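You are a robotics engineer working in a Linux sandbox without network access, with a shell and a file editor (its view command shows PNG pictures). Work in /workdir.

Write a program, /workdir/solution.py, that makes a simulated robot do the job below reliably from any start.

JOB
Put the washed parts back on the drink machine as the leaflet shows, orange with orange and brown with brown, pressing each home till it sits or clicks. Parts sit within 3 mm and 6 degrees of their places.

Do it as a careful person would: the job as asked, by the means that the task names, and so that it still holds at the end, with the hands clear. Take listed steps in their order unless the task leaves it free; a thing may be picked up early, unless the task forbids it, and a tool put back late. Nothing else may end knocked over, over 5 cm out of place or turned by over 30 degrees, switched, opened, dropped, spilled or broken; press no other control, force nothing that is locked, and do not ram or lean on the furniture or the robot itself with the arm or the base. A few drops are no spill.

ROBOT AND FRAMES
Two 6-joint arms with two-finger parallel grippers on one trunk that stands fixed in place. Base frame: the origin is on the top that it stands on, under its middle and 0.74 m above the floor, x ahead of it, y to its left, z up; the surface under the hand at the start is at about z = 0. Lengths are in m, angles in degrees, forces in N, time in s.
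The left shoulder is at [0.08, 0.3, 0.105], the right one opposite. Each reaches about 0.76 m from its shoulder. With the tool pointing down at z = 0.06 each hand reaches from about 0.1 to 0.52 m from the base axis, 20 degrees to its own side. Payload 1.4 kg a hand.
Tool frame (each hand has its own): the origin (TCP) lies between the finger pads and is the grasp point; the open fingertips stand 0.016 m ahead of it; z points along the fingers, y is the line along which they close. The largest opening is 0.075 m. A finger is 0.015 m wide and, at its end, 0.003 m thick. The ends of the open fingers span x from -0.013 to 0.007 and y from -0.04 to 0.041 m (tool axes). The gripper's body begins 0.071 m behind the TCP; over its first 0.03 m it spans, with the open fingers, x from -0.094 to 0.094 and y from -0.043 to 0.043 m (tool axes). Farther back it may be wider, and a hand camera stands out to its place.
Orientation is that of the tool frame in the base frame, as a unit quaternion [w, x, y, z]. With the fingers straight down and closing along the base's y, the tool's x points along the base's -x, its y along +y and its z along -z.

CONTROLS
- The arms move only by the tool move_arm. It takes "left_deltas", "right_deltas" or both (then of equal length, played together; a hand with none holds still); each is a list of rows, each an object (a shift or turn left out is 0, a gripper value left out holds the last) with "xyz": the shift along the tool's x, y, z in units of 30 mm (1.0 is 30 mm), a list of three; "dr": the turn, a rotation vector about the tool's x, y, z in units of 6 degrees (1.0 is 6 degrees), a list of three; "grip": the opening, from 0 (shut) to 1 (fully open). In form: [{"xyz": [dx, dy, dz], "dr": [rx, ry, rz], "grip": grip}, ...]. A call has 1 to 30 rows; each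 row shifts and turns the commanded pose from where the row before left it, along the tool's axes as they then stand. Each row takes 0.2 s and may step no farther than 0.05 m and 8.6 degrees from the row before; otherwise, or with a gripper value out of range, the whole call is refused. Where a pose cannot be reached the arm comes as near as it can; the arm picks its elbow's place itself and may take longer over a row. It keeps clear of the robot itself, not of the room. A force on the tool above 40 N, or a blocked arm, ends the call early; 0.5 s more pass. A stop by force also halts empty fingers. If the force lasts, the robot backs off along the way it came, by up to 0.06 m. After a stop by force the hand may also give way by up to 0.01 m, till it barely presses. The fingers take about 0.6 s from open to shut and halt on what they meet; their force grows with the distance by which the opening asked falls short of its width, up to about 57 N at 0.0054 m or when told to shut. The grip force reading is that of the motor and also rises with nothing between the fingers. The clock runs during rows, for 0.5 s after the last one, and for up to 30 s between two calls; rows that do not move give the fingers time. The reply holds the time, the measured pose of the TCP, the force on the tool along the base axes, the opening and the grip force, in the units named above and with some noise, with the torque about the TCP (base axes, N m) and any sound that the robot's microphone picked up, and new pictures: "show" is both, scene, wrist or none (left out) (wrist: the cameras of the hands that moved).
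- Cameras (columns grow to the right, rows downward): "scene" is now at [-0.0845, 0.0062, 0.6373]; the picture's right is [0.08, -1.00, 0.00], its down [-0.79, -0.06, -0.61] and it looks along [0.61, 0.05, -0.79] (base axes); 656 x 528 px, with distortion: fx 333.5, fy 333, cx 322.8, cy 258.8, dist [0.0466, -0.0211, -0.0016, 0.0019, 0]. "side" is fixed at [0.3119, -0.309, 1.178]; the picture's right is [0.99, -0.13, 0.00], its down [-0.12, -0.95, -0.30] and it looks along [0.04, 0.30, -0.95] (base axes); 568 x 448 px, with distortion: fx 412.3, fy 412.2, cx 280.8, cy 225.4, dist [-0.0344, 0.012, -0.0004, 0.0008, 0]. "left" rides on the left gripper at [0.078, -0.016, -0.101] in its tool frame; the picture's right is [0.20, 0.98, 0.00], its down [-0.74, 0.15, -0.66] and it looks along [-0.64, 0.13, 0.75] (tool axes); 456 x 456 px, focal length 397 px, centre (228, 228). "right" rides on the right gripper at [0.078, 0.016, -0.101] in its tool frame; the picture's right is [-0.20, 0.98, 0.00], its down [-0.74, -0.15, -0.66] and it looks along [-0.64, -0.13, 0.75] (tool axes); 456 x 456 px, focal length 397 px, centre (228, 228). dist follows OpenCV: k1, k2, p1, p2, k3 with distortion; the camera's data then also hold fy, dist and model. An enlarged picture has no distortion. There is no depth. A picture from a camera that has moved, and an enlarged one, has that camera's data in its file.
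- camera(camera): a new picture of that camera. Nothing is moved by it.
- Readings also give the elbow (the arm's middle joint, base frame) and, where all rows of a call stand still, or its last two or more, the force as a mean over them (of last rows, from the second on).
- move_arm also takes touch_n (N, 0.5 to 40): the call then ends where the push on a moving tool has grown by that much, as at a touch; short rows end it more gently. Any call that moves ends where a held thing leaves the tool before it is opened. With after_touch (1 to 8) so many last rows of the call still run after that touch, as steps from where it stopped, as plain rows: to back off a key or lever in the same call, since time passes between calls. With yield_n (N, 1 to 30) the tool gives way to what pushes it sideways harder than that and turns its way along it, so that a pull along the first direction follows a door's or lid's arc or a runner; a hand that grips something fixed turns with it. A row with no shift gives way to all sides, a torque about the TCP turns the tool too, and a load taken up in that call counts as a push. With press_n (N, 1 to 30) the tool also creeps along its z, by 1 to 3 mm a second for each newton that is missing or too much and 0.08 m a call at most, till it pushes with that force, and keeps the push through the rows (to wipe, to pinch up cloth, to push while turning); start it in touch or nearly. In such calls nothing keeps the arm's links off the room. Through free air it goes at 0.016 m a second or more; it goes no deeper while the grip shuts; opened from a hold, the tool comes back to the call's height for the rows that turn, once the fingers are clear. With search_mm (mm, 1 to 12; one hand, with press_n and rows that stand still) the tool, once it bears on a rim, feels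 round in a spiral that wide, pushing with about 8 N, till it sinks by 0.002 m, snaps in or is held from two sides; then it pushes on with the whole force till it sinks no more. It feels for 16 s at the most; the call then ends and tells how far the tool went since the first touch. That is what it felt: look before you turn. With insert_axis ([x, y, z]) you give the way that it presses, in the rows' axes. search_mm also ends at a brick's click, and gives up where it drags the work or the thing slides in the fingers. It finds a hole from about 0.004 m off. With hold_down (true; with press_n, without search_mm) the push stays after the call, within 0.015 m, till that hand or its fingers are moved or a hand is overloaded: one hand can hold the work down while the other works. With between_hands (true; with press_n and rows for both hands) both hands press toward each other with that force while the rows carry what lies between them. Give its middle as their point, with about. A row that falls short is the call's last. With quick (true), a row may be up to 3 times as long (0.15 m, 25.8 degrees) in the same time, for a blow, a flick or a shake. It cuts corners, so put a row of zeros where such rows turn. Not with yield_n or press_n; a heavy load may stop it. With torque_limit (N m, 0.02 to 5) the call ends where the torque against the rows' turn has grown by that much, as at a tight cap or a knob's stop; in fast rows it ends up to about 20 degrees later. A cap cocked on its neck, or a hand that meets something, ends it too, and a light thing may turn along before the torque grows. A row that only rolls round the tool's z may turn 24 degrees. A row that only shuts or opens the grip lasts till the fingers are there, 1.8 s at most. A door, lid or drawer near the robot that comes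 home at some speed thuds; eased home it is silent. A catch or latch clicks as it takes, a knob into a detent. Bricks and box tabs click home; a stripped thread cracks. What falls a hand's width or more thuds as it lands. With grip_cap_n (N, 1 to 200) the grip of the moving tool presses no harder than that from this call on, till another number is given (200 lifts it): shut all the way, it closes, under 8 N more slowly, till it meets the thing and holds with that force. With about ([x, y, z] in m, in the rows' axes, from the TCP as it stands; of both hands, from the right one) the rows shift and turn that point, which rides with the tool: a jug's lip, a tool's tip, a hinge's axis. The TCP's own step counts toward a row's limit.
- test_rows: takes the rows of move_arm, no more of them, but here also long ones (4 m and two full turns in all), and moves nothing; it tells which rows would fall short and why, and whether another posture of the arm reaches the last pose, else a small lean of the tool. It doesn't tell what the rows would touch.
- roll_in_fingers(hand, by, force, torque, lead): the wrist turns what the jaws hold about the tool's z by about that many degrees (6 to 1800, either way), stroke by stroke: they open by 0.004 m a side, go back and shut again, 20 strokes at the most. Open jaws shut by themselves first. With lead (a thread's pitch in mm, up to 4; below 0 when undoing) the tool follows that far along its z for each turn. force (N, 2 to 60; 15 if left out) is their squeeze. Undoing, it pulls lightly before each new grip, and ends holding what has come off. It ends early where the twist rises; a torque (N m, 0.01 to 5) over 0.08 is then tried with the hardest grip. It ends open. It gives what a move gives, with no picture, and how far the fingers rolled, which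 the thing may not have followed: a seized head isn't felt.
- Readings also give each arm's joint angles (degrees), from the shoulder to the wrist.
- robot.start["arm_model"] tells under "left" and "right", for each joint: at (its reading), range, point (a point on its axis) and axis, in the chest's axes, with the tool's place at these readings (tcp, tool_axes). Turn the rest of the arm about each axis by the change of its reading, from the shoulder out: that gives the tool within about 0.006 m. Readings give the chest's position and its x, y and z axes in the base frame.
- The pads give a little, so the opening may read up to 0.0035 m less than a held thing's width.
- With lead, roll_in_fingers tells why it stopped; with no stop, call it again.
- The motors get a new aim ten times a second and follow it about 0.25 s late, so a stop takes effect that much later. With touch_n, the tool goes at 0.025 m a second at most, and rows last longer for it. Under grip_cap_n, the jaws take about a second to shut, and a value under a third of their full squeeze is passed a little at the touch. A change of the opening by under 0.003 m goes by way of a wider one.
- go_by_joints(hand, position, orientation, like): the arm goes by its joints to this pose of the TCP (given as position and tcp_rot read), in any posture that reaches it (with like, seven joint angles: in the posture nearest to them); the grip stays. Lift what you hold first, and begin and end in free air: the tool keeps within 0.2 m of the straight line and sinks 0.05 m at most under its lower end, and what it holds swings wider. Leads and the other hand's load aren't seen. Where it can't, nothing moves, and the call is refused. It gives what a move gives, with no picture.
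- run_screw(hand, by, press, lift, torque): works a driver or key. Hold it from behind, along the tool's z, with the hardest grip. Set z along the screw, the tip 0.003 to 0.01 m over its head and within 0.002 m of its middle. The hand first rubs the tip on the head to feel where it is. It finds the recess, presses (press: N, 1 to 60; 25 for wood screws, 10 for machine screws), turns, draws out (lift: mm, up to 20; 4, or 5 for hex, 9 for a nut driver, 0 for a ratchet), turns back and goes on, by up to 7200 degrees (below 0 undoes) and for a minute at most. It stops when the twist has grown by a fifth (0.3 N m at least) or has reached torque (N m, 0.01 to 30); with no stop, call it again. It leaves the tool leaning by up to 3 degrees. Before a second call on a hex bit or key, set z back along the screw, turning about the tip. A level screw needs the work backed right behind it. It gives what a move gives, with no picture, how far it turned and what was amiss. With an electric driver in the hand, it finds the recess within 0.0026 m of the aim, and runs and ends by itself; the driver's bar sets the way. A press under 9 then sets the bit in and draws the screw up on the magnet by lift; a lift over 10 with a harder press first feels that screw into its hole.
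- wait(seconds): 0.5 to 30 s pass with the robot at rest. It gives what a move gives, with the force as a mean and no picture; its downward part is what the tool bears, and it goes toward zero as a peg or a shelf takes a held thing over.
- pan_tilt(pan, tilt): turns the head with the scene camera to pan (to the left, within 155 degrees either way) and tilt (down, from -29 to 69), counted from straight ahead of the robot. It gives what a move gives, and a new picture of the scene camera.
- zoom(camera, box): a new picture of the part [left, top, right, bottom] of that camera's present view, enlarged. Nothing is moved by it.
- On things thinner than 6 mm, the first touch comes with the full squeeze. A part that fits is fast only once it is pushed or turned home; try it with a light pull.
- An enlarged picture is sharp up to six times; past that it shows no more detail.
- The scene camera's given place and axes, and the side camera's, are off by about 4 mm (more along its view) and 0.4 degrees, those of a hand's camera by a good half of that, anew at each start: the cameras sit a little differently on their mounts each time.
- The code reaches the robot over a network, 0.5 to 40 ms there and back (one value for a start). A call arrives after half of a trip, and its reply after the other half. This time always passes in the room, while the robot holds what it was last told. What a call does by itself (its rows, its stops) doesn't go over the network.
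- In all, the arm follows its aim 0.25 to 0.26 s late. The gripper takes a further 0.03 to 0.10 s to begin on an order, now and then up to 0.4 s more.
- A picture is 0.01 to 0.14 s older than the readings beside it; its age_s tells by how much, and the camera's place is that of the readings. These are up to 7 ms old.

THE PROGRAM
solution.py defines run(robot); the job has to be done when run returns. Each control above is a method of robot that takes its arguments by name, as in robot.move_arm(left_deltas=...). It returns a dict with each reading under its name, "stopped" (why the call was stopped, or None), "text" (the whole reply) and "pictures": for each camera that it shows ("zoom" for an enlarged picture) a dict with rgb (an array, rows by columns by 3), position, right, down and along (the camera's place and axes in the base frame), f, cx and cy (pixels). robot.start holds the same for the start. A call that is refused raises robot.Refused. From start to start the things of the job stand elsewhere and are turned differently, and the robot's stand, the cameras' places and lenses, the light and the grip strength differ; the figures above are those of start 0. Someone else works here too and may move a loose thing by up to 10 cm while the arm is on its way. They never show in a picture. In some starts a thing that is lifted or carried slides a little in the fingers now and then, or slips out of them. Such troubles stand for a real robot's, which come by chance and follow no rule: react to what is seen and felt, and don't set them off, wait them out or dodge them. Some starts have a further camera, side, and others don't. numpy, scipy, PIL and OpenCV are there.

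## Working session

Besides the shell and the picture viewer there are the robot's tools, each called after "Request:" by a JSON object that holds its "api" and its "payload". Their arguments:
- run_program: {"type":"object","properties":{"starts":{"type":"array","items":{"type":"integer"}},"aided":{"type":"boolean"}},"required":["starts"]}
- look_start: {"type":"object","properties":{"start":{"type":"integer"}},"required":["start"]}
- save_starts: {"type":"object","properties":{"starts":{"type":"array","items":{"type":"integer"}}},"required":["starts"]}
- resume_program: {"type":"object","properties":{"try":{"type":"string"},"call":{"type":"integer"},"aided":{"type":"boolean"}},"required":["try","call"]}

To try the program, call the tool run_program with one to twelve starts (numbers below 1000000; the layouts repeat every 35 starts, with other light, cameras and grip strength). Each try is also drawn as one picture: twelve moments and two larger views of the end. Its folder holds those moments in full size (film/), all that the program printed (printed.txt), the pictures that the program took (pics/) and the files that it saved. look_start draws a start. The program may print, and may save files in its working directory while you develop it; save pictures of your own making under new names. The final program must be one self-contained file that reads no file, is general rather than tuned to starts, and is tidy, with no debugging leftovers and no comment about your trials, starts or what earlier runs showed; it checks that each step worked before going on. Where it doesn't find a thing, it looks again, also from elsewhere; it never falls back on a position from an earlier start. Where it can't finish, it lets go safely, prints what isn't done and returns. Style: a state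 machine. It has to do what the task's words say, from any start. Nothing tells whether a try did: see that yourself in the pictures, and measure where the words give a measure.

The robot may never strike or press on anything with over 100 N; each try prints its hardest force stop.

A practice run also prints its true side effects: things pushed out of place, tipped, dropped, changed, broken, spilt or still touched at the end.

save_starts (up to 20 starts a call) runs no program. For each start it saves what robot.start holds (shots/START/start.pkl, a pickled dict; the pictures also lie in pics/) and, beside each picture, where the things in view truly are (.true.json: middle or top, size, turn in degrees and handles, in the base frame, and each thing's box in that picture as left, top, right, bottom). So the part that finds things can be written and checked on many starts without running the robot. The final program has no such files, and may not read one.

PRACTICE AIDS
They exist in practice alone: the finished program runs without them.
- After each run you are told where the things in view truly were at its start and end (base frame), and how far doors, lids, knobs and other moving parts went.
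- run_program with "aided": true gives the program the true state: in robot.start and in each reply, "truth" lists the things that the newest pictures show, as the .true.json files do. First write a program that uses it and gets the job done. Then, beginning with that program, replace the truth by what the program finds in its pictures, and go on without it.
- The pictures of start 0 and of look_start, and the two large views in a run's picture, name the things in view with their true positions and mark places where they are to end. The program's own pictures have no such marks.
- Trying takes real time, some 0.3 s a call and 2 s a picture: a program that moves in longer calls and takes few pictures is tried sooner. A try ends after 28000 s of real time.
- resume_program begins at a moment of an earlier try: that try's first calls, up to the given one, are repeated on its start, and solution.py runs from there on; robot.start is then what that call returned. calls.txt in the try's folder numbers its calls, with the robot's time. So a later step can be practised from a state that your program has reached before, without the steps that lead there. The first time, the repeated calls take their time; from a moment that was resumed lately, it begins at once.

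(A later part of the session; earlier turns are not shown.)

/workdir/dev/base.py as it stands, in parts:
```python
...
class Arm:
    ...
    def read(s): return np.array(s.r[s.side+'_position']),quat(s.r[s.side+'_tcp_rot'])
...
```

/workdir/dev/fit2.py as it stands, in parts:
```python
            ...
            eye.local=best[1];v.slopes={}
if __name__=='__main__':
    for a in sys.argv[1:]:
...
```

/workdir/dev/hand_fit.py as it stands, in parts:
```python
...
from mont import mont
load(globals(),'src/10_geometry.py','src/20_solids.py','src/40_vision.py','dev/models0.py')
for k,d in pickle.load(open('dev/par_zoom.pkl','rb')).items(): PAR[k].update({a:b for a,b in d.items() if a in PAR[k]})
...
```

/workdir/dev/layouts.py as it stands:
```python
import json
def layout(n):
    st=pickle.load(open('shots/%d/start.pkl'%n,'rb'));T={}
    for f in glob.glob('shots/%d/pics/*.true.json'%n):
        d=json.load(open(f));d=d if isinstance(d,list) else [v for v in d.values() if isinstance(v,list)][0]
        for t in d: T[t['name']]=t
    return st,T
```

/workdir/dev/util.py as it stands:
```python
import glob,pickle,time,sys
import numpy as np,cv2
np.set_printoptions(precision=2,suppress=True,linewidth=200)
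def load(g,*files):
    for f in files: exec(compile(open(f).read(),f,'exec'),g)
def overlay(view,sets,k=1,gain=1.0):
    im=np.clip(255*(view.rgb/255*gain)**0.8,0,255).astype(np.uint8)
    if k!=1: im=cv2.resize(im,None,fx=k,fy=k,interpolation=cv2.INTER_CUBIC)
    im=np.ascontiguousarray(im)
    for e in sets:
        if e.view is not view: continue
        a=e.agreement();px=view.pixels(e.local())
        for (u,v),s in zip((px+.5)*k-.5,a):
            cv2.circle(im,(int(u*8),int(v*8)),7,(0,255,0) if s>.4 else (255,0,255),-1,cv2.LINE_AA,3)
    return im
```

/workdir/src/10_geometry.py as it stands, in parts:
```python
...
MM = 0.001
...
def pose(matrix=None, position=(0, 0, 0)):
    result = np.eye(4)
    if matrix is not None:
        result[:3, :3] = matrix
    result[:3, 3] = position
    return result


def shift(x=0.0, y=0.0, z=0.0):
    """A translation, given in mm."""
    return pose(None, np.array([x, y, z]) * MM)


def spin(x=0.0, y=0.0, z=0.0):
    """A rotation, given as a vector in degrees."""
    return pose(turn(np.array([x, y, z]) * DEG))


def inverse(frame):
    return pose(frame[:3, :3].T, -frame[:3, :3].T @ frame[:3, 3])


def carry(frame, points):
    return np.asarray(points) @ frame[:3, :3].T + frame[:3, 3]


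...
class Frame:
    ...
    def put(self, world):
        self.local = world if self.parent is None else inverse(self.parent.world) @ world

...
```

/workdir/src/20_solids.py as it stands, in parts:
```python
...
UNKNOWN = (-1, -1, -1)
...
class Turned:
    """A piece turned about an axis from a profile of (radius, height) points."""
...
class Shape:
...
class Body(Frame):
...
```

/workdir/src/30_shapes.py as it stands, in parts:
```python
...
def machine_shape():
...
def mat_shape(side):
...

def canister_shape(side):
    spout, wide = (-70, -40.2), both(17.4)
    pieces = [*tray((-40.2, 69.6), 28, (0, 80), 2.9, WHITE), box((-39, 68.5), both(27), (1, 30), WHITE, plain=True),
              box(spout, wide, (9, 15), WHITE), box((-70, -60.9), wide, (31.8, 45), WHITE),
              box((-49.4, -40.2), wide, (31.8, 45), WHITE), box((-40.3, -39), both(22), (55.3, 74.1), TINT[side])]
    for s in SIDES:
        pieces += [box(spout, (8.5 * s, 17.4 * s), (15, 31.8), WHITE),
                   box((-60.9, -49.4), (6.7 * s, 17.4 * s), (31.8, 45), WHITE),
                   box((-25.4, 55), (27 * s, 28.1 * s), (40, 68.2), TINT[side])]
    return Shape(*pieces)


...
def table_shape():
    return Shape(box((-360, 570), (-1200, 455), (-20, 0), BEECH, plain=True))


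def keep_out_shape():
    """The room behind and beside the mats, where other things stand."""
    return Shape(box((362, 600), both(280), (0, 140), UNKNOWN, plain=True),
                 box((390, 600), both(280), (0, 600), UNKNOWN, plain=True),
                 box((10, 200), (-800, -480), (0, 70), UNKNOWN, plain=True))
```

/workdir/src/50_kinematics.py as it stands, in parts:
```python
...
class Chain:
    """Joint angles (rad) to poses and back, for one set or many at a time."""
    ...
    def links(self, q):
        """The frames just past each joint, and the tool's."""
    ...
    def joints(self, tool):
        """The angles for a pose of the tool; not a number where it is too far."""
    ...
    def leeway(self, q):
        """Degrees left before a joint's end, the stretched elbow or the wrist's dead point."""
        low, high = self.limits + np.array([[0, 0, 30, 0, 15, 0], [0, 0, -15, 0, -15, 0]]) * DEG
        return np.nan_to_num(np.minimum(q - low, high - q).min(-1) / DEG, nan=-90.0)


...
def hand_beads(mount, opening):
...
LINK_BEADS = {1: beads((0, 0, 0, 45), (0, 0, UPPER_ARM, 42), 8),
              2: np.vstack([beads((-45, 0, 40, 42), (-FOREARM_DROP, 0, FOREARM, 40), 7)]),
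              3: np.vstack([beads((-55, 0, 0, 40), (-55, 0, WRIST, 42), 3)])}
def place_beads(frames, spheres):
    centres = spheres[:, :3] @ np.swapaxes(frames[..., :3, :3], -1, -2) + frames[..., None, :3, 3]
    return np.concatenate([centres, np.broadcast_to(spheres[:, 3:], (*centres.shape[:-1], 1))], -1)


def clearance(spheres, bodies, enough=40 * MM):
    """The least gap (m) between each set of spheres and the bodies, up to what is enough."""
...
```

```bash
cd /workdir; cat > dev/feas.py <<'E'
import sys;sys.path[:0]=['dev','.']
from util import *
load(globals(),'src/10_geometry.py','src/20_solids.py','src/30_shapes.py','src/50_kinematics.py','dev/layouts.py')
MOUNT={1:pose(None,[.0782,-.016,-.1008])@spin(-34.33,-27.92,74.74),-1:pose(None,[.0780,.016,-.1001])@spin(-29.5,-36.2,96.8)}
DOWN=spin(y=180)
def grasp(x,y,low,yaw,pitch):
    R=spin(z=yaw)@spin(y=-pitch)@DOWN;lowest=carry(R,np.array([(6,0,16),(-8,0,16),(-31,0,-13)])*MM)[:,2].min()
    pad=carry(R,np.array([-3,0,7])*MM);return pose(R[:3,:3],[x*MM-pad[0],y*MM-pad[1],low*MM-lowest])
LAY=dict(canister=(0,0,8),auger=(0,-73,23),lid=(5,97,8),funnel=(-140,-10,9),nozzle=(-140,57,9),chute=(-138,130,8),trap=(-135,-93,8))
HOME=dict(pan=(-11.2,0,8),grille=(-11.2,0,18.2),nozzle=(0,50,104),funnel=(0,50,127),trap=(0,50,159),canister=(87,50,172),auger=(78,50,195.3),chute=(21.5,50,178.4),lid=(101.7,50,247),panel=(-38.2,0,124.6))
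ENTRY=dict(pan=(-110,0,5),grille=(-60,0,15),nozzle=(0,0,28),funnel=(0,0,17),trap=(0,0,13),canister=(0,0,15),auger=(-145,0,0),chute=(0,0,47),lid=(0,0,13),panel=(0,0,42))
OPEN=dict(pan=14,grille=16,nozzle=42,funnel=70,trap=70,canister=75,auger=30,chute=58,lid=30,panel=20)
def world(n):
    st,T=layout(n);M=Body('machine',machine_shape(),shift(291,40 if n!=13 else -60));B=[M,Body('table',table_shape(),None,M),Body('ko',keep_out_shape(),None,M),Body('mast',Shape(Turned([(0,0),(52,0),(52,50),(0,50)],UNKNOWN),Turned([(0,50),(30,50),(30,500),(0,500)],UNKNOWN,(-15,0,0))))];P={}
    for s,k in((1,'orange canister'),(-1,'cocoa canister')):
        m=Body('mat',mat_shape(s),pose(None,[*T[k]['centre'][:2],0])@spin(z=T[k]['yaw']+90));B.append(m);B.append(Body('base',Shape(Turned([(0,0),(45,0),(45,140),(0,140)],UNKNOWN)),shift(60,300*s)))
        it={k:shift(x,y*s,z) for k,(x,y,z) in LAY.items()};it.update({'pan':shift(140,-8,8)} if s>0 else {'grille':shift(140,-22,8),'panel':shift(25,113,8)@spin(z=90)})
        for k,L in it.items(): P[k,s]=Body(k,globals()[k+'_shape'](s),L,m)
    return st,M,B,P
def rate(C,poses,opening,bodies):
    q=C.joints(poses);lee=C.leeway(q);gap=np.full(lee.shape,-1.);ok=lee>0
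    if ok.any():
        L=C.links(q[ok]);H=place_beads(L[-1],hand_beads(MOUNT[C.side],opening));S=np.concatenate([H]+[place_beads(L[i],LINK_BEADS[i]) for i in(2,3)],-2)
        U=place_beads(L[1],LINK_BEADS[1]);self=(np.linalg.norm(H[:,-40:,None,:3]-U[:,None,:,:3],axis=-1)-H[:,-40:,None,3]-U[:,None,:,3]).min((1,2))
        gap[ok]=np.minimum(clearance(S,bodies),self)
    return lee.min(-1),gap.min(-1)/MM
FAM=dict(pan=[(-46.3,y,4.5,w,p) for y in range(-60,61,15) for w in(90,-90) for p in(-20,-10,0,10,20,30)],grille=[(x,0,4.5,0,p) for x in(-28,-14,0,14) for p in range(0,61,5)],
 nozzle=[(0,0,22.5,0,p) for p in range(0,51,5)],funnel=[(0,0,22,0,p) for p in range(0,51,5)],trap=[(0,0,6,0,p) for p in range(0,51,5)],
 canister=[(10,0,l,0,p) for l in(45,58) for p in range(10,61,5)],auger=[(-65,0,-6,0,p) for p in range(10,61,5)],chute=[(x,0,l,0,p) for x in(-15,-7) for l in(10,22) for p in range(0,61,5)],lid=[(x,0,10,0,p) for x in(-14,0) for p in range(10,66,5)],
 panel=[(0,y,l,w,p) for y in(-75,-50,-25,0,25,50,75) for l in(20,35) for w in(90,-90) for p in range(-40,41,5)])
if __name__=='__main__':
  for n in map(int,sys.argv[1:]):
    st,M,B,P=world(n);C={s:Chain(st,h,s) for h,s in(('left',1),('right',-1))};print('layout',n,[(P['canister',s].world[:2,3]*1e3).round() for s in(1,-1)])
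    for k in HOME:
        for s in(1,-1):
            if (k,s) not in P: continue
            p=P[k,s];obs=B+[b for b in P.values() if b is not p];x,y,z=HOME[k];home=M.world@shift(x,y*s,z)
            G=np.array([grasp(*g) for g in FAM[k]]);yaws=np.array([spin(z=a) for a in (range(-120,121,15) if k in('nozzle','funnel','trap') else (0,180) if k in('lid','grille','pan') else (0,))])
            def best(Ts,c):
                lee,gap=rate(c,np.stack([T@yaws[:,None]@G[None] for T in Ts],2),OPEN[k],obs);sc=np.minimum(lee-6,(gap-1)*5);return sc.max(0),lee[sc.argmax(0),range(len(G))],gap[sc.argmax(0),range(len(G))]
            a=best([p.world,shift(z=30)@p.world],C[s]);b=best([home@shift(-45 if k=='pan' else -25 if k=='auger' else 0),home@shift(*ENTRY[k])],C[s]);sc=np.minimum(a[0],b[0]);i=sc.argmax()
            pit=lambda m:sorted({FAM[k][j][4] for j in np.flatnonzero(m>0)})
            rg=lambda l:'%d..%d'%(l[0],l[-1]) if l else 'none'
            print('  %-8s %2d'%(k,s),'OK ' if sc[i]>0 else 'NO ',FAM[k][i],'pick lee %.0f gap %.1f'%(a[1][i],a[2][i]),'place lee %.0f gap %.1f'%(b[1][i],b[2][i]),'| pick',rg(pit(a[0])),'place',rg(pit(b[0])))
            p.put(home)
E
time python3 dev/feas.py 0 1 10 14 13
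```

```text
layout 0 [array([386., 315.]), array([ 438., -253.])]
  pan       1 NO  (-46.3, -30, 4.5, -90, 30) pick lee 14 gap 3.1 place lee 24 gap -10.1 | pick -20..30 place none
  grille   -1 NO  (0, 0, 4.5, 0, 35) pick lee 50 gap 1.6 place lee 38 gap -9.4 | pick 15..35 place none
  nozzle    1 OK  (0, 0, 22.5, 0, 25) pick lee 24 gap 39.4 place lee 28 gap 33.1 | pick 0..50 place 10..50
  nozzle   -1 OK  (0, 0, 22.5, 0, 30) pick lee 27 gap 40.0 place lee 34 gap 33.2 | pick 0..50 place 15..50
  funnel    1 OK  (0, 0, 22, 0, 25) pick lee 20 gap 40.0 place lee 25 gap 40.0 | pick 0..50 place 10..50
  funnel   -1 OK  (0, 0, 22, 0, 30) pick lee 28 gap 29.5 place lee 31 gap 40.0 | pick 0..50 place 15..50
  trap      1 OK  (0, 0, 6, 0, 25) pick lee 21 gap 4.2 place lee 22 gap 40.0 | pick 25..50 place 15..50
  trap     -1 OK  (0, 0, 6, 0, 35) pick lee 30 gap 23.2 place lee 36 gap 40.0 | pick 5..50 place 15..50
  canister  1 OK  (10, 0, 58, 0, 45) pick lee 23 gap 40.0 place lee 25 gap 40.0 | pick 10..60 place 30..60
  canister -1 OK  (10, 0, 45, 0, 50) pick lee 26 gap 33.4 place lee 28 gap 27.0 | pick 10..60 place 40..60
  auger     1 NO  (-65, 0, -6, 0, 30) pick lee 18 gap 37.3 place lee 0 gap 33.6 | pick 10..40 place none
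  auger    -1 NO  (-65, 0, -6, 0, 10) pick lee 33 gap 40.0 place lee -7 gap -1000.0 | pick 10..15 place none
  chute     1 OK  (-7, 0, 22, 0, 40) pick lee 13 gap 40.0 place lee 12 gap 40.0 | pick 0..50 place 35..60
  chute    -1 OK  (-7, 0, 10, 0, 40) pick lee 7 gap 29.5 place lee 8 gap 37.3 | pick 0..40 place 40..60
  lid       1 OK  (-14, 0, 10, 0, 45) pick lee 18 gap 3.1 place lee 18 gap 40.0 | pick 10..45 place 40..65
  lid      -1 OK  (-14, 0, 10, 0, 45) pick lee 23 gap 2.8 place lee 7 gap 40.0 | pick 10..45 place 45..65
  panel    -1 NO  (0, -75, 20, 90, -40) pick lee -42 gap -1000.0 place lee -90 gap -1000.0 | pick 0..10 place 20..40
layout 1 [array([454., 312.]), array([ 453., -236.])]
  pan       1 NO  (-46.3, -60, 4.5, -90, 30) pick lee 2 gap 3.1 place lee 30 gap -10.1 | pick none place none
  grille   -1 NO  (0, 0, 4.5, 0, 35) pick lee 44 gap 1.6 place lee 38 gap -9.4 | pick 15..35 place none
  nozzle    1 OK  (0, 0, 22.5, 0, 30) pick lee 31 gap 35.4 place lee 33 gap 33.2 | pick 0..50 place 10..50
  nozzle   -1 OK  (0, 0, 22.5, 0, 30) pick lee 30 gap 34.9 place lee 34 gap 33.2 | pick 0..50 place 15..50
  funnel    1 OK  (0, 0, 22, 0, 30) pick lee 29 gap 40.0 place lee 31 gap 40.0 | pick 0..50 place 10..50
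  funnel   -1 OK  (0, 0, 22, 0, 30) pick lee 30 gap 29.5 place lee 31 gap 40.0 | pick 0..50 place 15..50
  trap      1 OK  (0, 0, 6, 0, 35) pick lee 32 gap 23.7 place lee 34 gap 40.0 | pick 30..50 place 15..50
  trap     -1 OK  (0, 0, 6, 0, 35) pick lee 33 gap 23.2 place lee 36 gap 40.0 | pick 30..50 place 15..50
  canister  1 OK  (10, 0, 58, 0, 50) pick lee 31 gap 40.0 place lee 32 gap 40.0 | pick 10..60 place 30..60
  canister -1 OK  (10, 0, 45, 0, 50) pick lee 30 gap 33.4 place lee 28 gap 27.0 | pick 10..60 place 40..60
  auger     1 NO  (-65, 0, -6, 0, 30) pick lee 32 gap 34.5 place lee 0 gap 33.6 | pick 10..50 place none
  auger    -1 NO  (-65, 0, -6, 0, 10) pick lee 31 gap 28.7 place lee -7 gap -1000.0 | pick 10..15 place none
  chute     1 OK  (-7, 0, 10, 0, 40) pick lee 15 gap 40.0 place lee 15 gap 40.0 | pick 0..50 place 35..60
  chute    -1 OK  (-7, 0, 10, 0, 40) pick lee 7 gap 26.3 place lee 8 gap 37.3 | pick 0..40 place 40..60
  lid       1 OK  (0, 0, 10, 0, 45) pick lee 33 gap 3.1 place lee 19 gap 40.0 | pick 10..45 place 40..65
  lid      -1 OK  (-14, 0, 10, 0, 45) pick lee 25 gap 2.8 place lee 7 gap 40.0 | pick 10..45 place 45..65
  panel    -1 NO  (0, -75, 20, 90, -40) pick lee -39 gap -1000.0 place lee -90 gap -1000.0 | pick 0..10 place 20..40
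layout 10 [array([431., 310.]), array([ 331., -241.])]
  pan       1 NO  (-46.3, -30, 4.5, -90, 30) pick lee 5 gap 3.1 place lee 24 gap -10.1 | pick -20..30 place none
  grille   -1 NO  (-14, 0, 4.5, 0, 35) pick lee 39 gap -0.8 place lee 37 gap -9.4 | pick 0..35 place none
  nozzle    1 OK  (0, 0, 22.5, 0, 30) pick lee 29 gap 40.0 place lee 33 gap 33.2 | pick 0..50 place 10..50
  nozzle   -1 OK  (0, 0, 22.5, 0, 20) pick lee 14 gap 15.1 place lee 20 gap 32.6 | pick 0..45 place 15..50
  funnel    1 OK  (0, 0, 22, 0, 30) pick lee 26 gap 40.0 place lee 31 gap 40.0 | pick 0..50 place 10..50
  funnel   -1 OK  (0, 0, 22, 0, 20) pick lee 17 gap 35.3 place lee 17 gap 40.0 | pick 0..50 place 15..50
  trap      1 OK  (0, 0, 6, 0, 35) pick lee 29 gap 23.7 place lee 34 gap 40.0 | pick 30..50 place 15..50
  trap     -1 OK  (0, 0, 6, 0, 30) pick lee 21 gap 7.0 place lee 29 gap 40.0 | pick 25..50 place 15..50
  canister  1 OK  (10, 0, 45, 0, 45) pick lee 30 gap 40.0 place lee 28 gap 40.0 | pick 10..60 place 30..60
  canister -1 OK  (10, 0, 58, 0, 45) pick lee 16 gap 40.0 place lee 16 gap 40.0 | pick 10..55 place 40..60
  auger     1 NO  (-65, 0, -6, 0, 30) pick lee 26 gap 38.3 place lee 0 gap 33.6 | pick 10..45 place none
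  auger    -1 NO  (-65, 0, -6, 0, 10) pick lee 32 gap 27.8 place lee -7 gap -1000.0 | pick 10..15 place none
  chute     1 OK  (-7, 0, 10, 0, 40) pick lee 15 gap 40.0 place lee 15 gap 40.0 | pick 0..50 place 35..60
  chute    -1 NO  (-15, 0, 22, 0, 55) pick lee 1 gap -10.2 place lee 19 gap 40.0 | pick none place 40..60
  lid       1 OK  (-14, 0, 10, 0, 45) pick lee 27 gap 3.1 place lee 18 gap 40.0 | pick 10..45 place 40..65
  lid      -1 NO  (0, 0, 10, 0, 45) pick lee 5 gap 2.8 place lee 6 gap 40.0 | pick 10..40 place 45..65
  panel    -1 NO  (0, -75, 20, 90, -40) pick lee -32 gap -1000.0 place lee -90 gap -1000.0 | pick 0..20 place 20..40
layout 14 [array([359., 311.]), array([ 382., -221.])]
  pan       1 NO  (-46.3, 45, 4.5, -90, 30) pick lee 9 gap 18.7 place lee 12 gap -10.1 | pick -20..30 place none
  grille   -1 NO  (-28, 0, 4.5, 0, 35) pick lee 50 gap -8.0 place lee 35 gap -9.4 | pick 5..35 place none
  nozzle    1 OK  (0, 0, 22.5, 0, 20) pick lee 21 gap 40.0 place lee 22 gap 32.6 | pick 0..50 place 10..50
  nozzle   -1 OK  (0, 0, 22.5, 0, 25) pick lee 21 gap 40.0 place lee 27 gap 33.1 | pick 0..50 place 15..50
  funnel    1 OK  (0, 0, 22, 0, 20) pick lee 18 gap 40.0 place lee 19 gap 40.0 | pick 0..50 place 10..50
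  funnel   -1 OK  (0, 0, 22, 0, 30) pick lee 23 gap 27.1 place lee 31 gap 40.0 | pick 0..50 place 15..50
  trap      1 OK  (0, 0, 6, 0, 30) pick lee 19 gap 7.0 place lee 28 gap 40.0 | pick 30..50 place 15..50
  trap     -1 OK  (0, 0, 6, 0, 40) pick lee 24 gap 9.5 place lee 43 gap 40.0 | pick 35..50 place 15..50
  canister  1 OK  (10, 0, 45, 0, 40) pick lee 22 gap 40.0 place lee 21 gap 40.0 | pick 10..55 place 30..60
  canister -1 OK  (10, 0, 58, 0, 50) pick lee 20 gap 40.0 place lee 24 gap 36.9 | pick 10..60 place 40..60
  auger     1 NO  (-65, 0, -6, 0, 30) pick lee 14 gap 35.6 place lee 0 gap 33.6 | pick 10..35 place none
  auger    -1 NO  (-65, 0, -6, 0, 10) pick lee 34 gap -12.3 place lee -7 gap -1000.0 | pick none place none
  chute     1 OK  (-7, 0, 22, 0, 40) pick lee 13 gap 40.0 place lee 12 gap 40.0 | pick 0..60 place 35..60
  chute    -1 NO  (-7, 0, 10, 0, 40) pick lee 0 gap -31.6 place lee 8 gap 37.3 | pick 0..10 place 40..60
  lid       1 OK  (0, 0, 10, 0, 45) pick lee 16 gap 3.1 place lee 18 gap 40.0 | pick 10..45 place 40..65
  lid      -1 OK  (-14, 0, 10, 0, 45) pick lee 11 gap 2.8 place lee 7 gap 40.0 | pick 10..45 place 45..65
  panel    -1 NO  (0, -75, 20, 90, -40) pick lee -34 gap -1000.0 place lee -90 gap -1000.0 | pick none place 20..40
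layout 13 [array([400., 198.]), array([ 364., -353.])]
  pan       1 NO  (-46.3, 45, 4.5, -90, 30) pick lee 16 gap 18.7 place lee 29 gap -10.1 | pick -20..30 place none
  grille   -1 NO  (0, 0, 4.5, 0, 35) pick lee 54 gap 1.6 place lee 33 gap -9.4 | pick 0..35 place none
  nozzle    1 OK  (0, 0, 22.5, 0, 25) pick lee 23 gap 40.0 place lee 26 gap 27.4 | pick 0..50 place 15..50
  nozzle   -1 OK  (0, 0, 22.5, 0, 25) pick lee 24 gap 28.7 place lee 27 gap 33.1 | pick 0..50 place 10..50
  funnel    1 OK  (0, 0, 22, 0, 30) pick lee 25 gap 30.0 place lee 31 gap 38.7 | pick 0..50 place 15..50
  funnel   -1 OK  (0, 0, 22, 0, 25) pick lee 20 gap 40.0 place lee 25 gap 40.0 | pick 0..50 place 10..50
  trap      1 OK  (0, 0, 6, 0, 40) pick lee 29 gap 9.5 place lee 43 gap 35.6 | pick 35..50 place 20..50
  trap     -1 OK  (0, 0, 6, 0, 20) pick lee 18 gap 34.6 place lee 16 gap 40.0 | pick 5..50 place 15..50
  canister  1 OK  (10, 0, 45, 0, 50) pick lee 23 gap 33.7 place lee 25 gap 40.0 | pick 10..60 place 40..60
  canister -1 OK  (10, 0, 45, 0, 40) pick lee 25 gap 40.0 place lee 23 gap 35.0 | pick 10..60 place 30..60
  auger     1 NO  (-65, 0, -6, 0, 10) pick lee 33 gap -17.2 place lee -11 gap -1000.0 | pick none place none
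  auger    -1 NO  (-65, 0, -6, 0, 10) pick lee 29 gap 40.0 place lee -3 gap -1000.0 | pick 10..15 place none
  chute     1 NO  (-7, 0, 10, 0, 40) pick lee 0 gap -28.1 place lee 5 gap 40.0 | pick 0..15 place 45..60
  chute    -1 OK  (-7, 0, 22, 0, 50) pick lee 23 gap 30.4 place lee 23 gap 38.2 | pick 0..60 place 30..60
  lid       1 NO  (-14, 0, 10, 0, 50) pick lee 9 gap -9.6 place lee 12 gap 36.6 | pick 10..45 place 50..65
  lid      -1 OK  (-14, 0, 10, 0, 45) pick lee 24 gap 2.8 place lee 20 gap 40.0 | pick 10..45 place 40..65
  panel    -1 NO  (0, -75, 20, 90, -40) pick lee -59 gap -1000.0 place lee -31 gap -1000.0 | pick 0..35 place -40..40
real	0m10.558s
user	0m15.461s
sys	0m0.110s
```

```bash
cd /workdir; python3 - <<'E'
s=open('dev/feas.py').read()
s=s.replace("hand_beads(MOUNT[C.side],opening)","hand_beads(MOUNT[C.side],opening*MM)")
s=s.replace("auger=[(-65,0,-6,0,p) for p in range(10,61,5)]","auger=[(x,0,-5,0,p) for x in(-65,-20,-5,10) for p in range(10,61,5)]")
s=s.replace("[home@shift(-45 if k=='pan' else -25 if k=='auger' else 0),","[home@shift(-60 if k=='pan' else -105 if k=='auger' else -25 if k=='grille' else 0),")
s=s.replace("range(-120,121,15)","range(-180,180,15)")
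s=s.replace("for s in(1,-1):\n            if (k,s)","for s in(1,-1):\n            if (k,s)").replace("print('  %-8s %2d'","(sc[i]<0 or k in('auger','pan','grille')) and print('  %-8s %2d'")
open('dev/feas.py','w').write(s)
E
time python3 dev/feas.py 0 1 5 7 10 14 13
```

```text
layout 0 [array([386., 315.]), array([ 438., -253.])]
  pan       1 NO  (-46.3, -45, 4.5, -90, 30) pick lee 16 gap -8.0 place lee 27 gap -10.1 | pick -20..30 place none
  grille   -1 NO  (-28, 0, 4.5, 0, 35) pick lee 59 gap -8.0 place lee 35 gap -9.4 | pick 15..35 place none
  auger     1 OK  (10, 0, -5, 0, 45) pick lee 17 gap 10.0 place lee 17 gap 16.7 | pick 10..50 place 25..60
  auger    -1 NO  (-20, 0, -5, 0, 55) pick lee 16 gap -7.6 place lee 10 gap 20.3 | pick none place 30..60
  panel    -1 NO  (0, -75, 20, 90, -40) pick lee -42 gap -1000.0 place lee -90 gap -1000.0 | pick none place 25..40
layout 1 [array([454., 312.]), array([ 453., -236.])]
  pan       1 NO  (-46.3, -60, 4.5, -90, 30) pick lee 2 gap -6.5 place lee 30 gap -10.1 | pick none place none
  grille   -1 NO  (-14, 0, 4.5, 0, 35) pick lee 49 gap -0.8 place lee 37 gap -9.4 | pick 15..35 place none
  auger     1 OK  (10, 0, -5, 0, 50) pick lee 26 gap 10.0 place lee 19 gap 16.7 | pick 10..50 place 25..60
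  auger    -1 NO  (-20, 0, -5, 0, 55) pick lee 22 gap -7.6 place lee 10 gap 20.3 | pick none place 30..60
  panel    -1 NO  (0, -75, 20, 90, -40) pick lee -39 gap -1000.0 place lee -90 gap -1000.0 | pick none place 25..40
layout 5 [array([362., 314.]), array([ 429., -250.])]
  pan       1 NO  (-46.3, -15, 4.5, -90, 30) pick lee 17 gap -8.0 place lee 21 gap -10.1 | pick -20..30 place none
  grille   -1 NO  (-14, 0, 4.5, 0, 35) pick lee 57 gap -0.8 place lee 37 gap -9.4 | pick 10..35 place none
  auger     1 OK  (10, 0, -5, 0, 40) pick lee 18 gap 10.0 place lee 15 gap 16.7 | pick 10..50 place 25..60
  auger    -1 NO  (-20, 0, -5, 0, 55) pick lee 11 gap -7.6 place lee 10 gap 20.3 | pick none place 30..60
  panel    -1 NO  (0, -75, 20, 90, -40) pick lee -47 gap -1000.0 place lee -90 gap -1000.0 | pick none place 25..40
layout 7 [array([394., 306.]), array([ 435., -248.])]
  pan       1 NO  (-46.3, -60, 4.5, -90, 30) pick lee 18 gap -6.5 place lee 30 gap -10.1 | pick -20..30 place none
  grille   -1 NO  (-28, 0, 4.5, 0, 35) pick lee 59 gap -8.0 place lee 35 gap -9.4 | pick 15..35 place none
  auger     1 NO  (10, 0, -5, 0, 40) pick lee 25 gap -9.3 place lee 15 gap 16.7 | pick none place 25..60
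  auger    -1 NO  (-20, 0, -5, 0, 55) pick lee 12 gap -7.6 place lee 10 gap 20.3 | pick none place 30..60
  panel    -1 NO  (0, -75, 20, 90, -40) pick lee -47 gap -1000.0 place lee -90 gap -1000.0 | pick none place 25..40
layout 10 [array([431., 310.]), array([ 331., -241.])]
  pan       1 NO  (-46.3, -30, 4.5, -90, 30) pick lee 5 gap -8.0 place lee 24 gap -10.1 | pick none place none
  grille   -1 NO  (-28, 0, 4.5, 0, 35) pick lee 36 gap -8.0 place lee 35 gap -9.4 | pick 0..35 place none
  auger     1 OK  (10, 0, -5, 0, 50) pick lee 20 gap 10.0 place lee 19 gap 16.7 | pick 10..50 place 25..60
  auger    -1 NO  (-20, 0, -5, 0, 55) pick lee 2 gap -7.6 place lee 10 gap 20.3 | pick none place 30..60
  chute    -1 NO  (-15, 0, 22, 0, 55) pick lee 1 gap -10.2 place lee 19 gap 11.6 | pick none place 40..60
  lid      -1 NO  (0, 0, 10, 0, 45) pick lee 5 gap 2.8 place lee 6 gap 7.1 | pick 10..40 place 45..65
  panel    -1 NO  (0, -75, 20, 90, -40) pick lee -32 gap -1000.0 place lee -90 gap -1000.0 | pick none place 25..40
layout 14 [array([359., 311.]), array([ 382., -221.])]
  pan       1 NO  (-46.3, 45, 4.5, -90, 30) pick lee 9 gap 1.1 place lee 12 gap -10.1 | pick -20..30 place none
  grille   -1 NO  (-14, 0, 4.5, 0, 35) pick lee 53 gap -0.8 place lee 37 gap -9.4 | pick 5..35 place none
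  auger     1 OK  (10, 0, -5, 0, 40) pick lee 17 gap 10.0 place lee 15 gap 16.7 | pick 10..50 place 25..60
  auger    -1 NO  (10, 0, -5, 0, 40) pick lee 30 gap -9.3 place lee 11 gap 16.7 | pick none place 30..60
  chute    -1 NO  (-7, 0, 10, 0, 40) pick lee 0 gap -31.6 place lee 8 gap 11.6 | pick 0..10 place 40..60
  panel    -1 NO  (0, -75, 20, 90, -40) pick lee -34 gap -1000.0 place lee -90 gap -1000.0 | pick none place 25..40
layout 13 [array([400., 198.]), array([ 364., -353.])]
  pan       1 NO  (-46.3, -60, 4.5, -90, 30) pick lee 23 gap -6.5 place lee 53 gap -10.1 | pick -20..30 place none
  grille   -1 NO  (-14, 0, 4.5, 0, 35) pick lee 50 gap -0.8 place lee 32 gap -9.4 | pick 0..35 place none
  auger     1 NO  (10, 0, -5, 0, 40) pick lee 36 gap -9.3 place lee 10 gap 16.7 | pick none place 35..60
  auger    -1 NO  (-20, 0, -5, 0, 15) pick lee 34 gap -3.7 place lee 1 gap 21.3 | pick none place 25..60
  chute     1 NO  (-7, 0, 10, 0, 40) pick lee 0 gap -28.1 place lee 5 gap 11.6 | pick 0..15 place 45..60
  lid       1 NO  (-14, 0, 10, 0, 50) pick lee 9 gap -9.6 place lee 12 gap 7.1 | pick 10..45 place 50..65
  panel    -1 NO  (0, -75, 20, 90, -40) pick lee -59 gap -1000.0 place lee -31 gap -1000.0 | pick 15..35 place -40..40
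real	0m20.525s
user	0m38.991s
sys	0m0.376s
```

```bash
cd /workdir; cat > dev/feas2.py <<'E'
exec(open('dev/feas.py').read().split("if __name__")[0])
def why(C,T,opening,bodies):
    q=C.joints(T)
    if np.isnan(q).any(): return 'far'
    L=C.links(q);H=place_beads(L[-1],hand_beads(MOUNT[C.side],opening*MM));S=np.concatenate([H]+[place_beads(L[i],LINK_BEADS[i]) for i in(2,3)],-2)
    g=sorted((round(float(clearance(S,[b]))/MM,1),b.name) for b in bodies)[:2];b=[b for b in bodies if b.name==g[0][1]]
    i=clearance(S[:,None],b).argmin()
    return 'q %s lee %.0f %s at %s'%((q/DEG).round(),C.leeway(q),g,(carry(inverse(T),S[i,:3])/MM).round())
if __name__=='__main__':
  for n in (0,13):
    st,M,B,P=world(n);C={s:Chain(st,h,s) for h,s in(('left',1),('right',-1))}
    home=M.world@shift(*HOME['pan'])
    for w in(90,-90):
      for p in(0,20):
        G=grasp(-46.3,-30,4.5,w,p);print('pan',w,p,why(C[1],P['pan',1].world@G,14,B),'\n   ',why(C[1],home@shift(-50)@G,14,B),'\n   ',why(C[1],home@shift(-110)@G,14,B))
    P['pan',1].put(home);obs=B+[P['pan',1]]
    for s in(1,-1):
      for p in(40,45,50,55,60):
        print('grille',s,p,[ (d,why(C[s],M.world@shift(*HOME['grille'])@shift(-d,0,8 if d else 0)@grasp(-25,0,8,0,p),14,obs)) for d in(0,25)])
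    for y in(-60,0,60):
      for p in(0,10,20,30): print('panel',y,p,why(C[-1],M.world@shift(*HOME['panel'])@shift(z=40)@grasp(0,y,25,90,p),14,obs))
E
python3 dev/feas2.py
```

```text
pan 90 0 q [-2. 35. 80. 65. 90. 88.] lee 23 [(-6.0, 'machine'), (4.5, 'mat')] at [  85.  -17. -109.] 
    q [ 64.   6. 121.  53.  90. 154.] lee -36 [(-16.2, 'machine'), (12.5, 'table')] at [ -44.   -0. -110.] 
    q [ 76.   1. 126.  53.  90. 166.] lee -48 [(12.5, 'table'), (38.7, 'mast')] at [-12.   7.  16.]
pan 90 20 q [  6.  36.  77.  69. 110.  96.] lee 19 [(-4.5, 'machine'), (4.5, 'mat')] at [  48.  -11. -116.] 
    q [ 68.  22. 100.  77.  97. 160.] lee -42 [(-11.8, 'machine'), (12.5, 'table')] at [-51. -32. -84.] 
    q [ 78.  19. 105.  76.  94. 169.] lee -51 [(12.5, 'table'), (38.6, 'mast')] at [ 6.  7. 16.]
pan -90 0 q [  9.  37.  78.  65.  90. -81.] lee 23 [(-8.2, 'machine'), (4.5, 'mat')] at [ -80.    0. -108.] 
    q [ 70.  21. 102.  57.  90. -20.] lee 31 [(-16.1, 'machine'), (12.5, 'table')] at [ -44.   -0. -110.] 
    q [ 79.  18. 106.  56.  90. -11.] lee 32 [(12.5, 'table'), (38.5, 'mast')] at [-12.   7.  16.]
pan -90 20 q [  0.  35.  79.  66.  70. -90.] lee 22 [(4.5, 'mat'), (12.5, 'table')] at [ 6.  7. 16.] 
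    q [ 65.   4. 122.  35.  82. -23.] lee 38 [(-11.8, 'machine'), (12.5, 'table')] at [-51.  32. -84.] 
    q [ 77.  -0. 127.  34.  85. -13.] lee 33 [(12.5, 'table'), (40.0, 'base')] at [ 6.  7. 16.]
grille 1 40 [(0, "q [ 66.   2. 125.  34. 126.  60.] lee 35 [(-8.4, 'machine'), (11.5, 'pan')] at [-35.  32. -84.]"), (25, "q [ 71.   0. 125.  40. 127.  66.] lee 35 [(-10.4, 'machine'), (8.8, 'pan')] at [-20.  32. -84.]")]
grille 1 45 [(0, "q [ 69.   1. 128.  31. 131.  61.] lee 32 [(-11.6, 'machine'), (11.1, 'pan')] at [-35.  32. -84.]"), (25, "q [ 74.  -0. 127.  37. 133.  67.] lee 30 [(-11.2, 'machine'), (8.8, 'pan')] at [-20. -32. -84.]")]
grille 1 50 [(0, "q [ 71.   1. 131.  27. 136.  62.] lee 27 [(-10.3, 'machine'), (10.1, 'pan')] at [-35.  32. -84.]"), (25, "q [ 76.  -0. 129.  35. 138.  69.] lee 25 [(-7.6, 'machine'), (8.8, 'pan')] at [-35.  32. -84.]")]
grille 1 55 [(0, "q [ 74.   1. 133.  24. 142.  63.] lee 21 [(-15.2, 'machine'), (10.4, 'pan')] at [ -44.    0. -110.]"), (25, "q [ 79.   0. 131.  33. 143.  71.] lee 20 [(-12.3, 'machine'), (8.8, 'pan')] at [-35.  32. -84.]")]
grille 1 60 [(0, "q [ 76.   2. 135.  20. 147.  63.] lee 16 [(-22.1, 'machine'), (1.1, 'table')] at [ -44.    0. -110.]"), (25, "q [ 81.   2. 133.  31. 149.  73.] lee 14 [(-4.7, 'machine'), (8.8, 'pan')] at [-54.  13. -65.]")]
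grille -1 40 [(0, "q [ 71.  18. 105.  41. 128.  66.] lee 35 [(-8.4, 'machine'), (11.5, 'pan')] at [-35.  32. -84.]"), (25, "q [ 75.  17. 105.  46. 128.  71.] lee 35 [(-10.4, 'machine'), (8.8, 'pan')] at [-20.  32. -84.]")]
grille -1 45 [(0, "q [ 73.  18. 108.  38. 133.  67.] lee 30 [(-11.6, 'machine'), (11.1, 'pan')] at [-35.  32. -84.]"), (25, "q [ 77.  17. 107.  44. 134.  72.] lee 29 [(-11.2, 'machine'), (8.8, 'pan')] at [-20.  32. -84.]")]
grille -1 50 [(0, "q [ 75.  18. 110.  35. 138.  68.] lee 25 [(-10.3, 'machine'), (10.1, 'pan')] at [-35.  32. -84.]"), (25, "q [ 79.  17. 109.  42. 139.  74.] lee 24 [(-7.6, 'machine'), (8.8, 'pan')] at [-35. -32. -84.]")]
grille -1 55 [(0, "q [ 77.  18. 113.  32. 143.  69.] lee 20 [(-15.2, 'machine'), (10.4, 'pan')] at [ -44.   -0. -110.]"), (25, "q [ 81.  17. 111.  40. 144.  75.] lee 19 [(-12.3, 'machine'), (8.8, 'pan')] at [-35.  32. -84.]")]
grille -1 60 [(0, "q [ 79.  18. 115.  29. 148.  69.] lee 15 [(-22.1, 'machine'), (0.9, 'table')] at [ -44.    0. -110.]"), (25, "q [ 83.  18. 112.  38. 149.  77.] lee 14 [(-4.7, 'machine'), (8.8, 'pan')] at [-54. -26. -65.]")]
panel -60 0 q [ 59.  29.  49. 102.  90. -31.] lee -14 [(29.6, 'machine'), (40.0, 'base')] at [ 6.  7. 16.]
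panel -60 10 q [ 56.  19.  63.  90.  84. -33.] lee -2 [(29.6, 'machine'), (40.0, 'base')] at [ 6.  7. 16.]
panel -60 20 q [ 53.  10.  75.  79.  78. -35.] lee 9 [(29.6, 'machine'), (40.0, 'base')] at [ 6.  7. 16.]
panel -60 30 q [ 50.   2.  86.  69.  71. -36.] lee 19 [(31.0, 'machine'), (40.0, 'base')] at [ 6.  7. 16.]
panel 0 0 far
panel 0 10 q [ 61.  35.  37.  99.  85. -28.] lee -11 [(40.0, 'base'), (40.0, 'base')] at [-12.   7.  16.]
panel 0 20 q [ 59.  22.  59.  82.  80. -30.] lee 6 [(40.0, 'base'), (40.0, 'base')] at [-12.   7.  16.]
panel 0 30 q [ 56.  12.  74.  68.  74. -30.] lee 20 [(40.0, 'base'), (40.0, 'base')] at [-12.   7.  16.]
panel 60 0 far
panel 60 10 far
panel 60 20 q [ 63.  43.  24.  95.  81. -26.] lee -8 [(32.7, 'machine'), (40.0, 'base')] at [-3. 10. 16.]
panel 60 30 q [ 61.  25.  57.  71.  76. -26.] lee 17 [(34.1, 'machine'), (40.0, 'base')] at [-3. 10. 16.]
pan 90 0 q [ 13.  41.  70.  69.  90. 103.] lee 15 [(-6.0, 'machine'), (4.5, 'mat')] at [  85.  -17. -109.] 
    q [ 71.  25.  97.  59.  90. 161.] lee -43 [(-16.1, 'machine'), (12.5, 'table')] at [ -44.    0. -110.] 
    q [ 80.  21. 101.  57.  90. 170.] lee -52 [(12.5, 'table'), (39.1, 'mast')] at [-12.   7.  16.]
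pan 90 20 q [ 20.  49.  55.  83. 109. 112.] lee 5 [(-4.5, 'machine'), (4.5, 'mat')] at [  48.  -11. -116.] 
    q [ 73.  44.  66.  90.  96. 164.] lee -46 [(-11.8, 'machine'), (12.5, 'table')] at [-51. -32. -84.] 
    q [ 81.  40.  72.  88.  93. 172.] lee -54 [(12.5, 'table'), (40.0, 'base')] at [ 6.  7. 16.]
pan -90 0 q [ 23.  49.  58.  74.  90. -67.] lee 14 [(-16.1, 'machine'), (4.5, 'mat')] at [ -44.    0. -110.] 
    q [ 74.  42.  68.  69.  90. -16.] lee 19 [(-16.2, 'machine'), (12.5, 'table')] at [ -44.    0. -110.] 
    q [82. 39. 74. 67. 90. -8.] lee 21 [(12.5, 'table'), (40.0, 'base')] at [ 6. -7. 16.]
pan -90 20 q [ 15.  41.  70.  64.  71. -74.] lee 24 [(4.5, 'mat'), (12.5, 'table')] at [ 6. -7. 16.] 
    q [ 72.  23.  98.  40.  84. -17.] lee 48 [(-11.8, 'machine'), (12.5, 'table')] at [-51.  32. -84.] 
    q [ 80.  20. 103.  38.  87.  -9.] lee 50 [(12.5, 'table'), (39.9, 'mast')] at [ 6.  7. 16.]
grille 1 40 [(0, "q [ 72.  22. 100.  44. 128.  67.] lee 35 [(-8.4, 'machine'), (11.5, 'pan')] at [-35.  32. -84.]"), (25, "q [ 76.  21. 100.  48. 129.  72.] lee 34 [(-10.4, 'machine'), (8.8, 'pan')] at [-20.  32. -84.]")]
grille 1 45 [(0, "q [ 74.  22. 102.  41. 133.  68.] lee 30 [(-11.6, 'machine'), (11.1, 'pan')] at [-35.  32. -84.]"), (25, "q [ 78.  21. 102.  46. 134.  73.] lee 29 [(-11.2, 'machine'), (8.8, 'pan')] at [-20.  32. -84.]")]
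grille 1 50 [(0, "q [ 76.  22. 105.  38. 138.  69.] lee 25 [(-10.3, 'machine'), (10.1, 'pan')] at [-35. -32. -84.]"), (25, "q [ 80.  21. 103.  44. 139.  75.] lee 24 [(-7.6, 'machine'), (8.8, 'pan')] at [-35.  32. -84.]")]
grille 1 55 [(0, "q [ 78.  22. 107.  35. 143.  70.] lee 20 [(-15.2, 'machine'), (10.4, 'pan')] at [ -44.    0. -110.]"), (25, "q [ 82.  21. 105.  42. 144.  76.] lee 19 [(-12.3, 'machine'), (8.8, 'pan')] at [-35.  32. -84.]")]
grille 1 60 [(0, "q [ 80.  22. 109.  31. 148.  70.] lee 15 [(-22.1, 'machine'), (1.1, 'table')] at [ -44.    0. -110.]"), (25, "q [ 84.  22. 107.  40. 149.  77.] lee 14 [(-4.7, 'machine'), (8.8, 'pan')] at [-54.  13. -65.]")]
grille -1 40 [(0, "q [ 64.  -2. 130.  33. 125.  58.] lee 30 [(-8.4, 'machine'), (11.5, 'pan')] at [-35.  32. -84.]"), (25, "q [ 69.  -4. 129.  39. 127.  64.] lee 31 [(-10.4, 'machine'), (8.8, 'pan')] at [-20.  32. -84.]")]
grille -1 45 [(0, "q [ 67.  -3. 132.  29. 131.  59.] lee 28 [(-11.6, 'machine'), (11.1, 'pan')] at [-35.  32. -84.]"), (25, "q [ 72.  -5. 131.  36. 132.  66.] lee 29 [(-11.2, 'machine'), (8.8, 'pan')] at [-20.  32. -84.]")]
grille -1 50 [(0, "q [ 70.  -3. 135.  26. 136.  60.] lee 25 [(-10.3, 'machine'), (10.1, 'pan')] at [-35.  32. -84.]"), (25, "q [ 75.  -5. 134.  34. 138.  68.] lee 25 [(-7.6, 'machine'), (8.8, 'pan')] at [-35. -32. -84.]")]
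grille -1 55 [(0, "q [ 72.  -3. 138.  22. 141.  61.] lee 22 [(-15.2, 'machine'), (10.4, 'pan')] at [ -44.   -0. -110.]"), (25, "q [ 78.  -4. 136.  32. 143.  70.] lee 20 [(-12.3, 'machine'), (8.8, 'pan')] at [-35.  32. -84.]")]
grille -1 60 [(0, "q [ 75.  -2. 140.  18. 147.  61.] lee 16 [(-22.1, 'machine'), (0.9, 'table')] at [ -44.   -0. -110.]"), (25, "q [ 80.  -3. 137.  30. 149.  71.] lee 14 [(-4.7, 'machine'), (8.8, 'pan')] at [-54.  13. -65.]")]
panel -60 0 q [ 49.   7.  78.  95.  90. -41.] lee -7 [(29.6, 'machine'), (40.0, 'base')] at [ 6.  7. 16.]
panel -60 10 q [ 45.   1.  84.  88.  83. -45.] lee -0 [(29.6, 'machine'), (40.0, 'base')] at [ 6.  7. 16.]
panel -60 20 q [ 40.  -5.  90.  82.  75. -49.] lee 6 [(29.6, 'machine'), (40.0, 'base')] at [ 6.  7. 16.]
panel -60 30 q [ 34. -11.  96.  77.  65. -52.] lee 11 [(31.0, 'machine'), (40.0, 'base')] at [ 6.  7. 16.]
panel 0 0 q [ 56.  19.  64.  97.  90. -34.] lee -9 [(40.0, 'base'), (40.0, 'base')] at [-12.   7.  16.]
panel 0 10 q [ 52.  11.  73.  88.  84. -37.] lee -0 [(40.0, 'base'), (40.0, 'base')] at [-12.   7.  16.]
panel 0 20 q [ 49.   3.  82.  80.  77. -40.] lee 8 [(40.0, 'base'), (40.0, 'base')] at [-12.   7.  16.]
panel 0 30 q [ 44.  -4.  91.  71.  69. -41.] lee 17 [(40.0, 'base'), (40.0, 'base')] at [-12.   7.  16.]
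panel 60 0 q [ 61.  36.  38. 106.  90. -29.] lee -18 [(29.6, 'machine'), (40.0, 'base')] at [-12.   7.  16.]
panel 60 10 q [ 58.  23.  56.  92.  85. -31.] lee -4 [(32.7, 'machine'), (40.0, 'base')] at [-12.   7.  16.]
panel 60 20 q [ 55.  13.  70.  80.  79. -33.] lee 8 [(32.7, 'machine'), (40.0, 'base')] at [-3. 10. 16.]
panel 60 30 q [ 52.   5.  82.  68.  72. -34.] lee 20 [(34.1, 'machine'), (40.0, 'base')] at [-3. 10. 16.]
```

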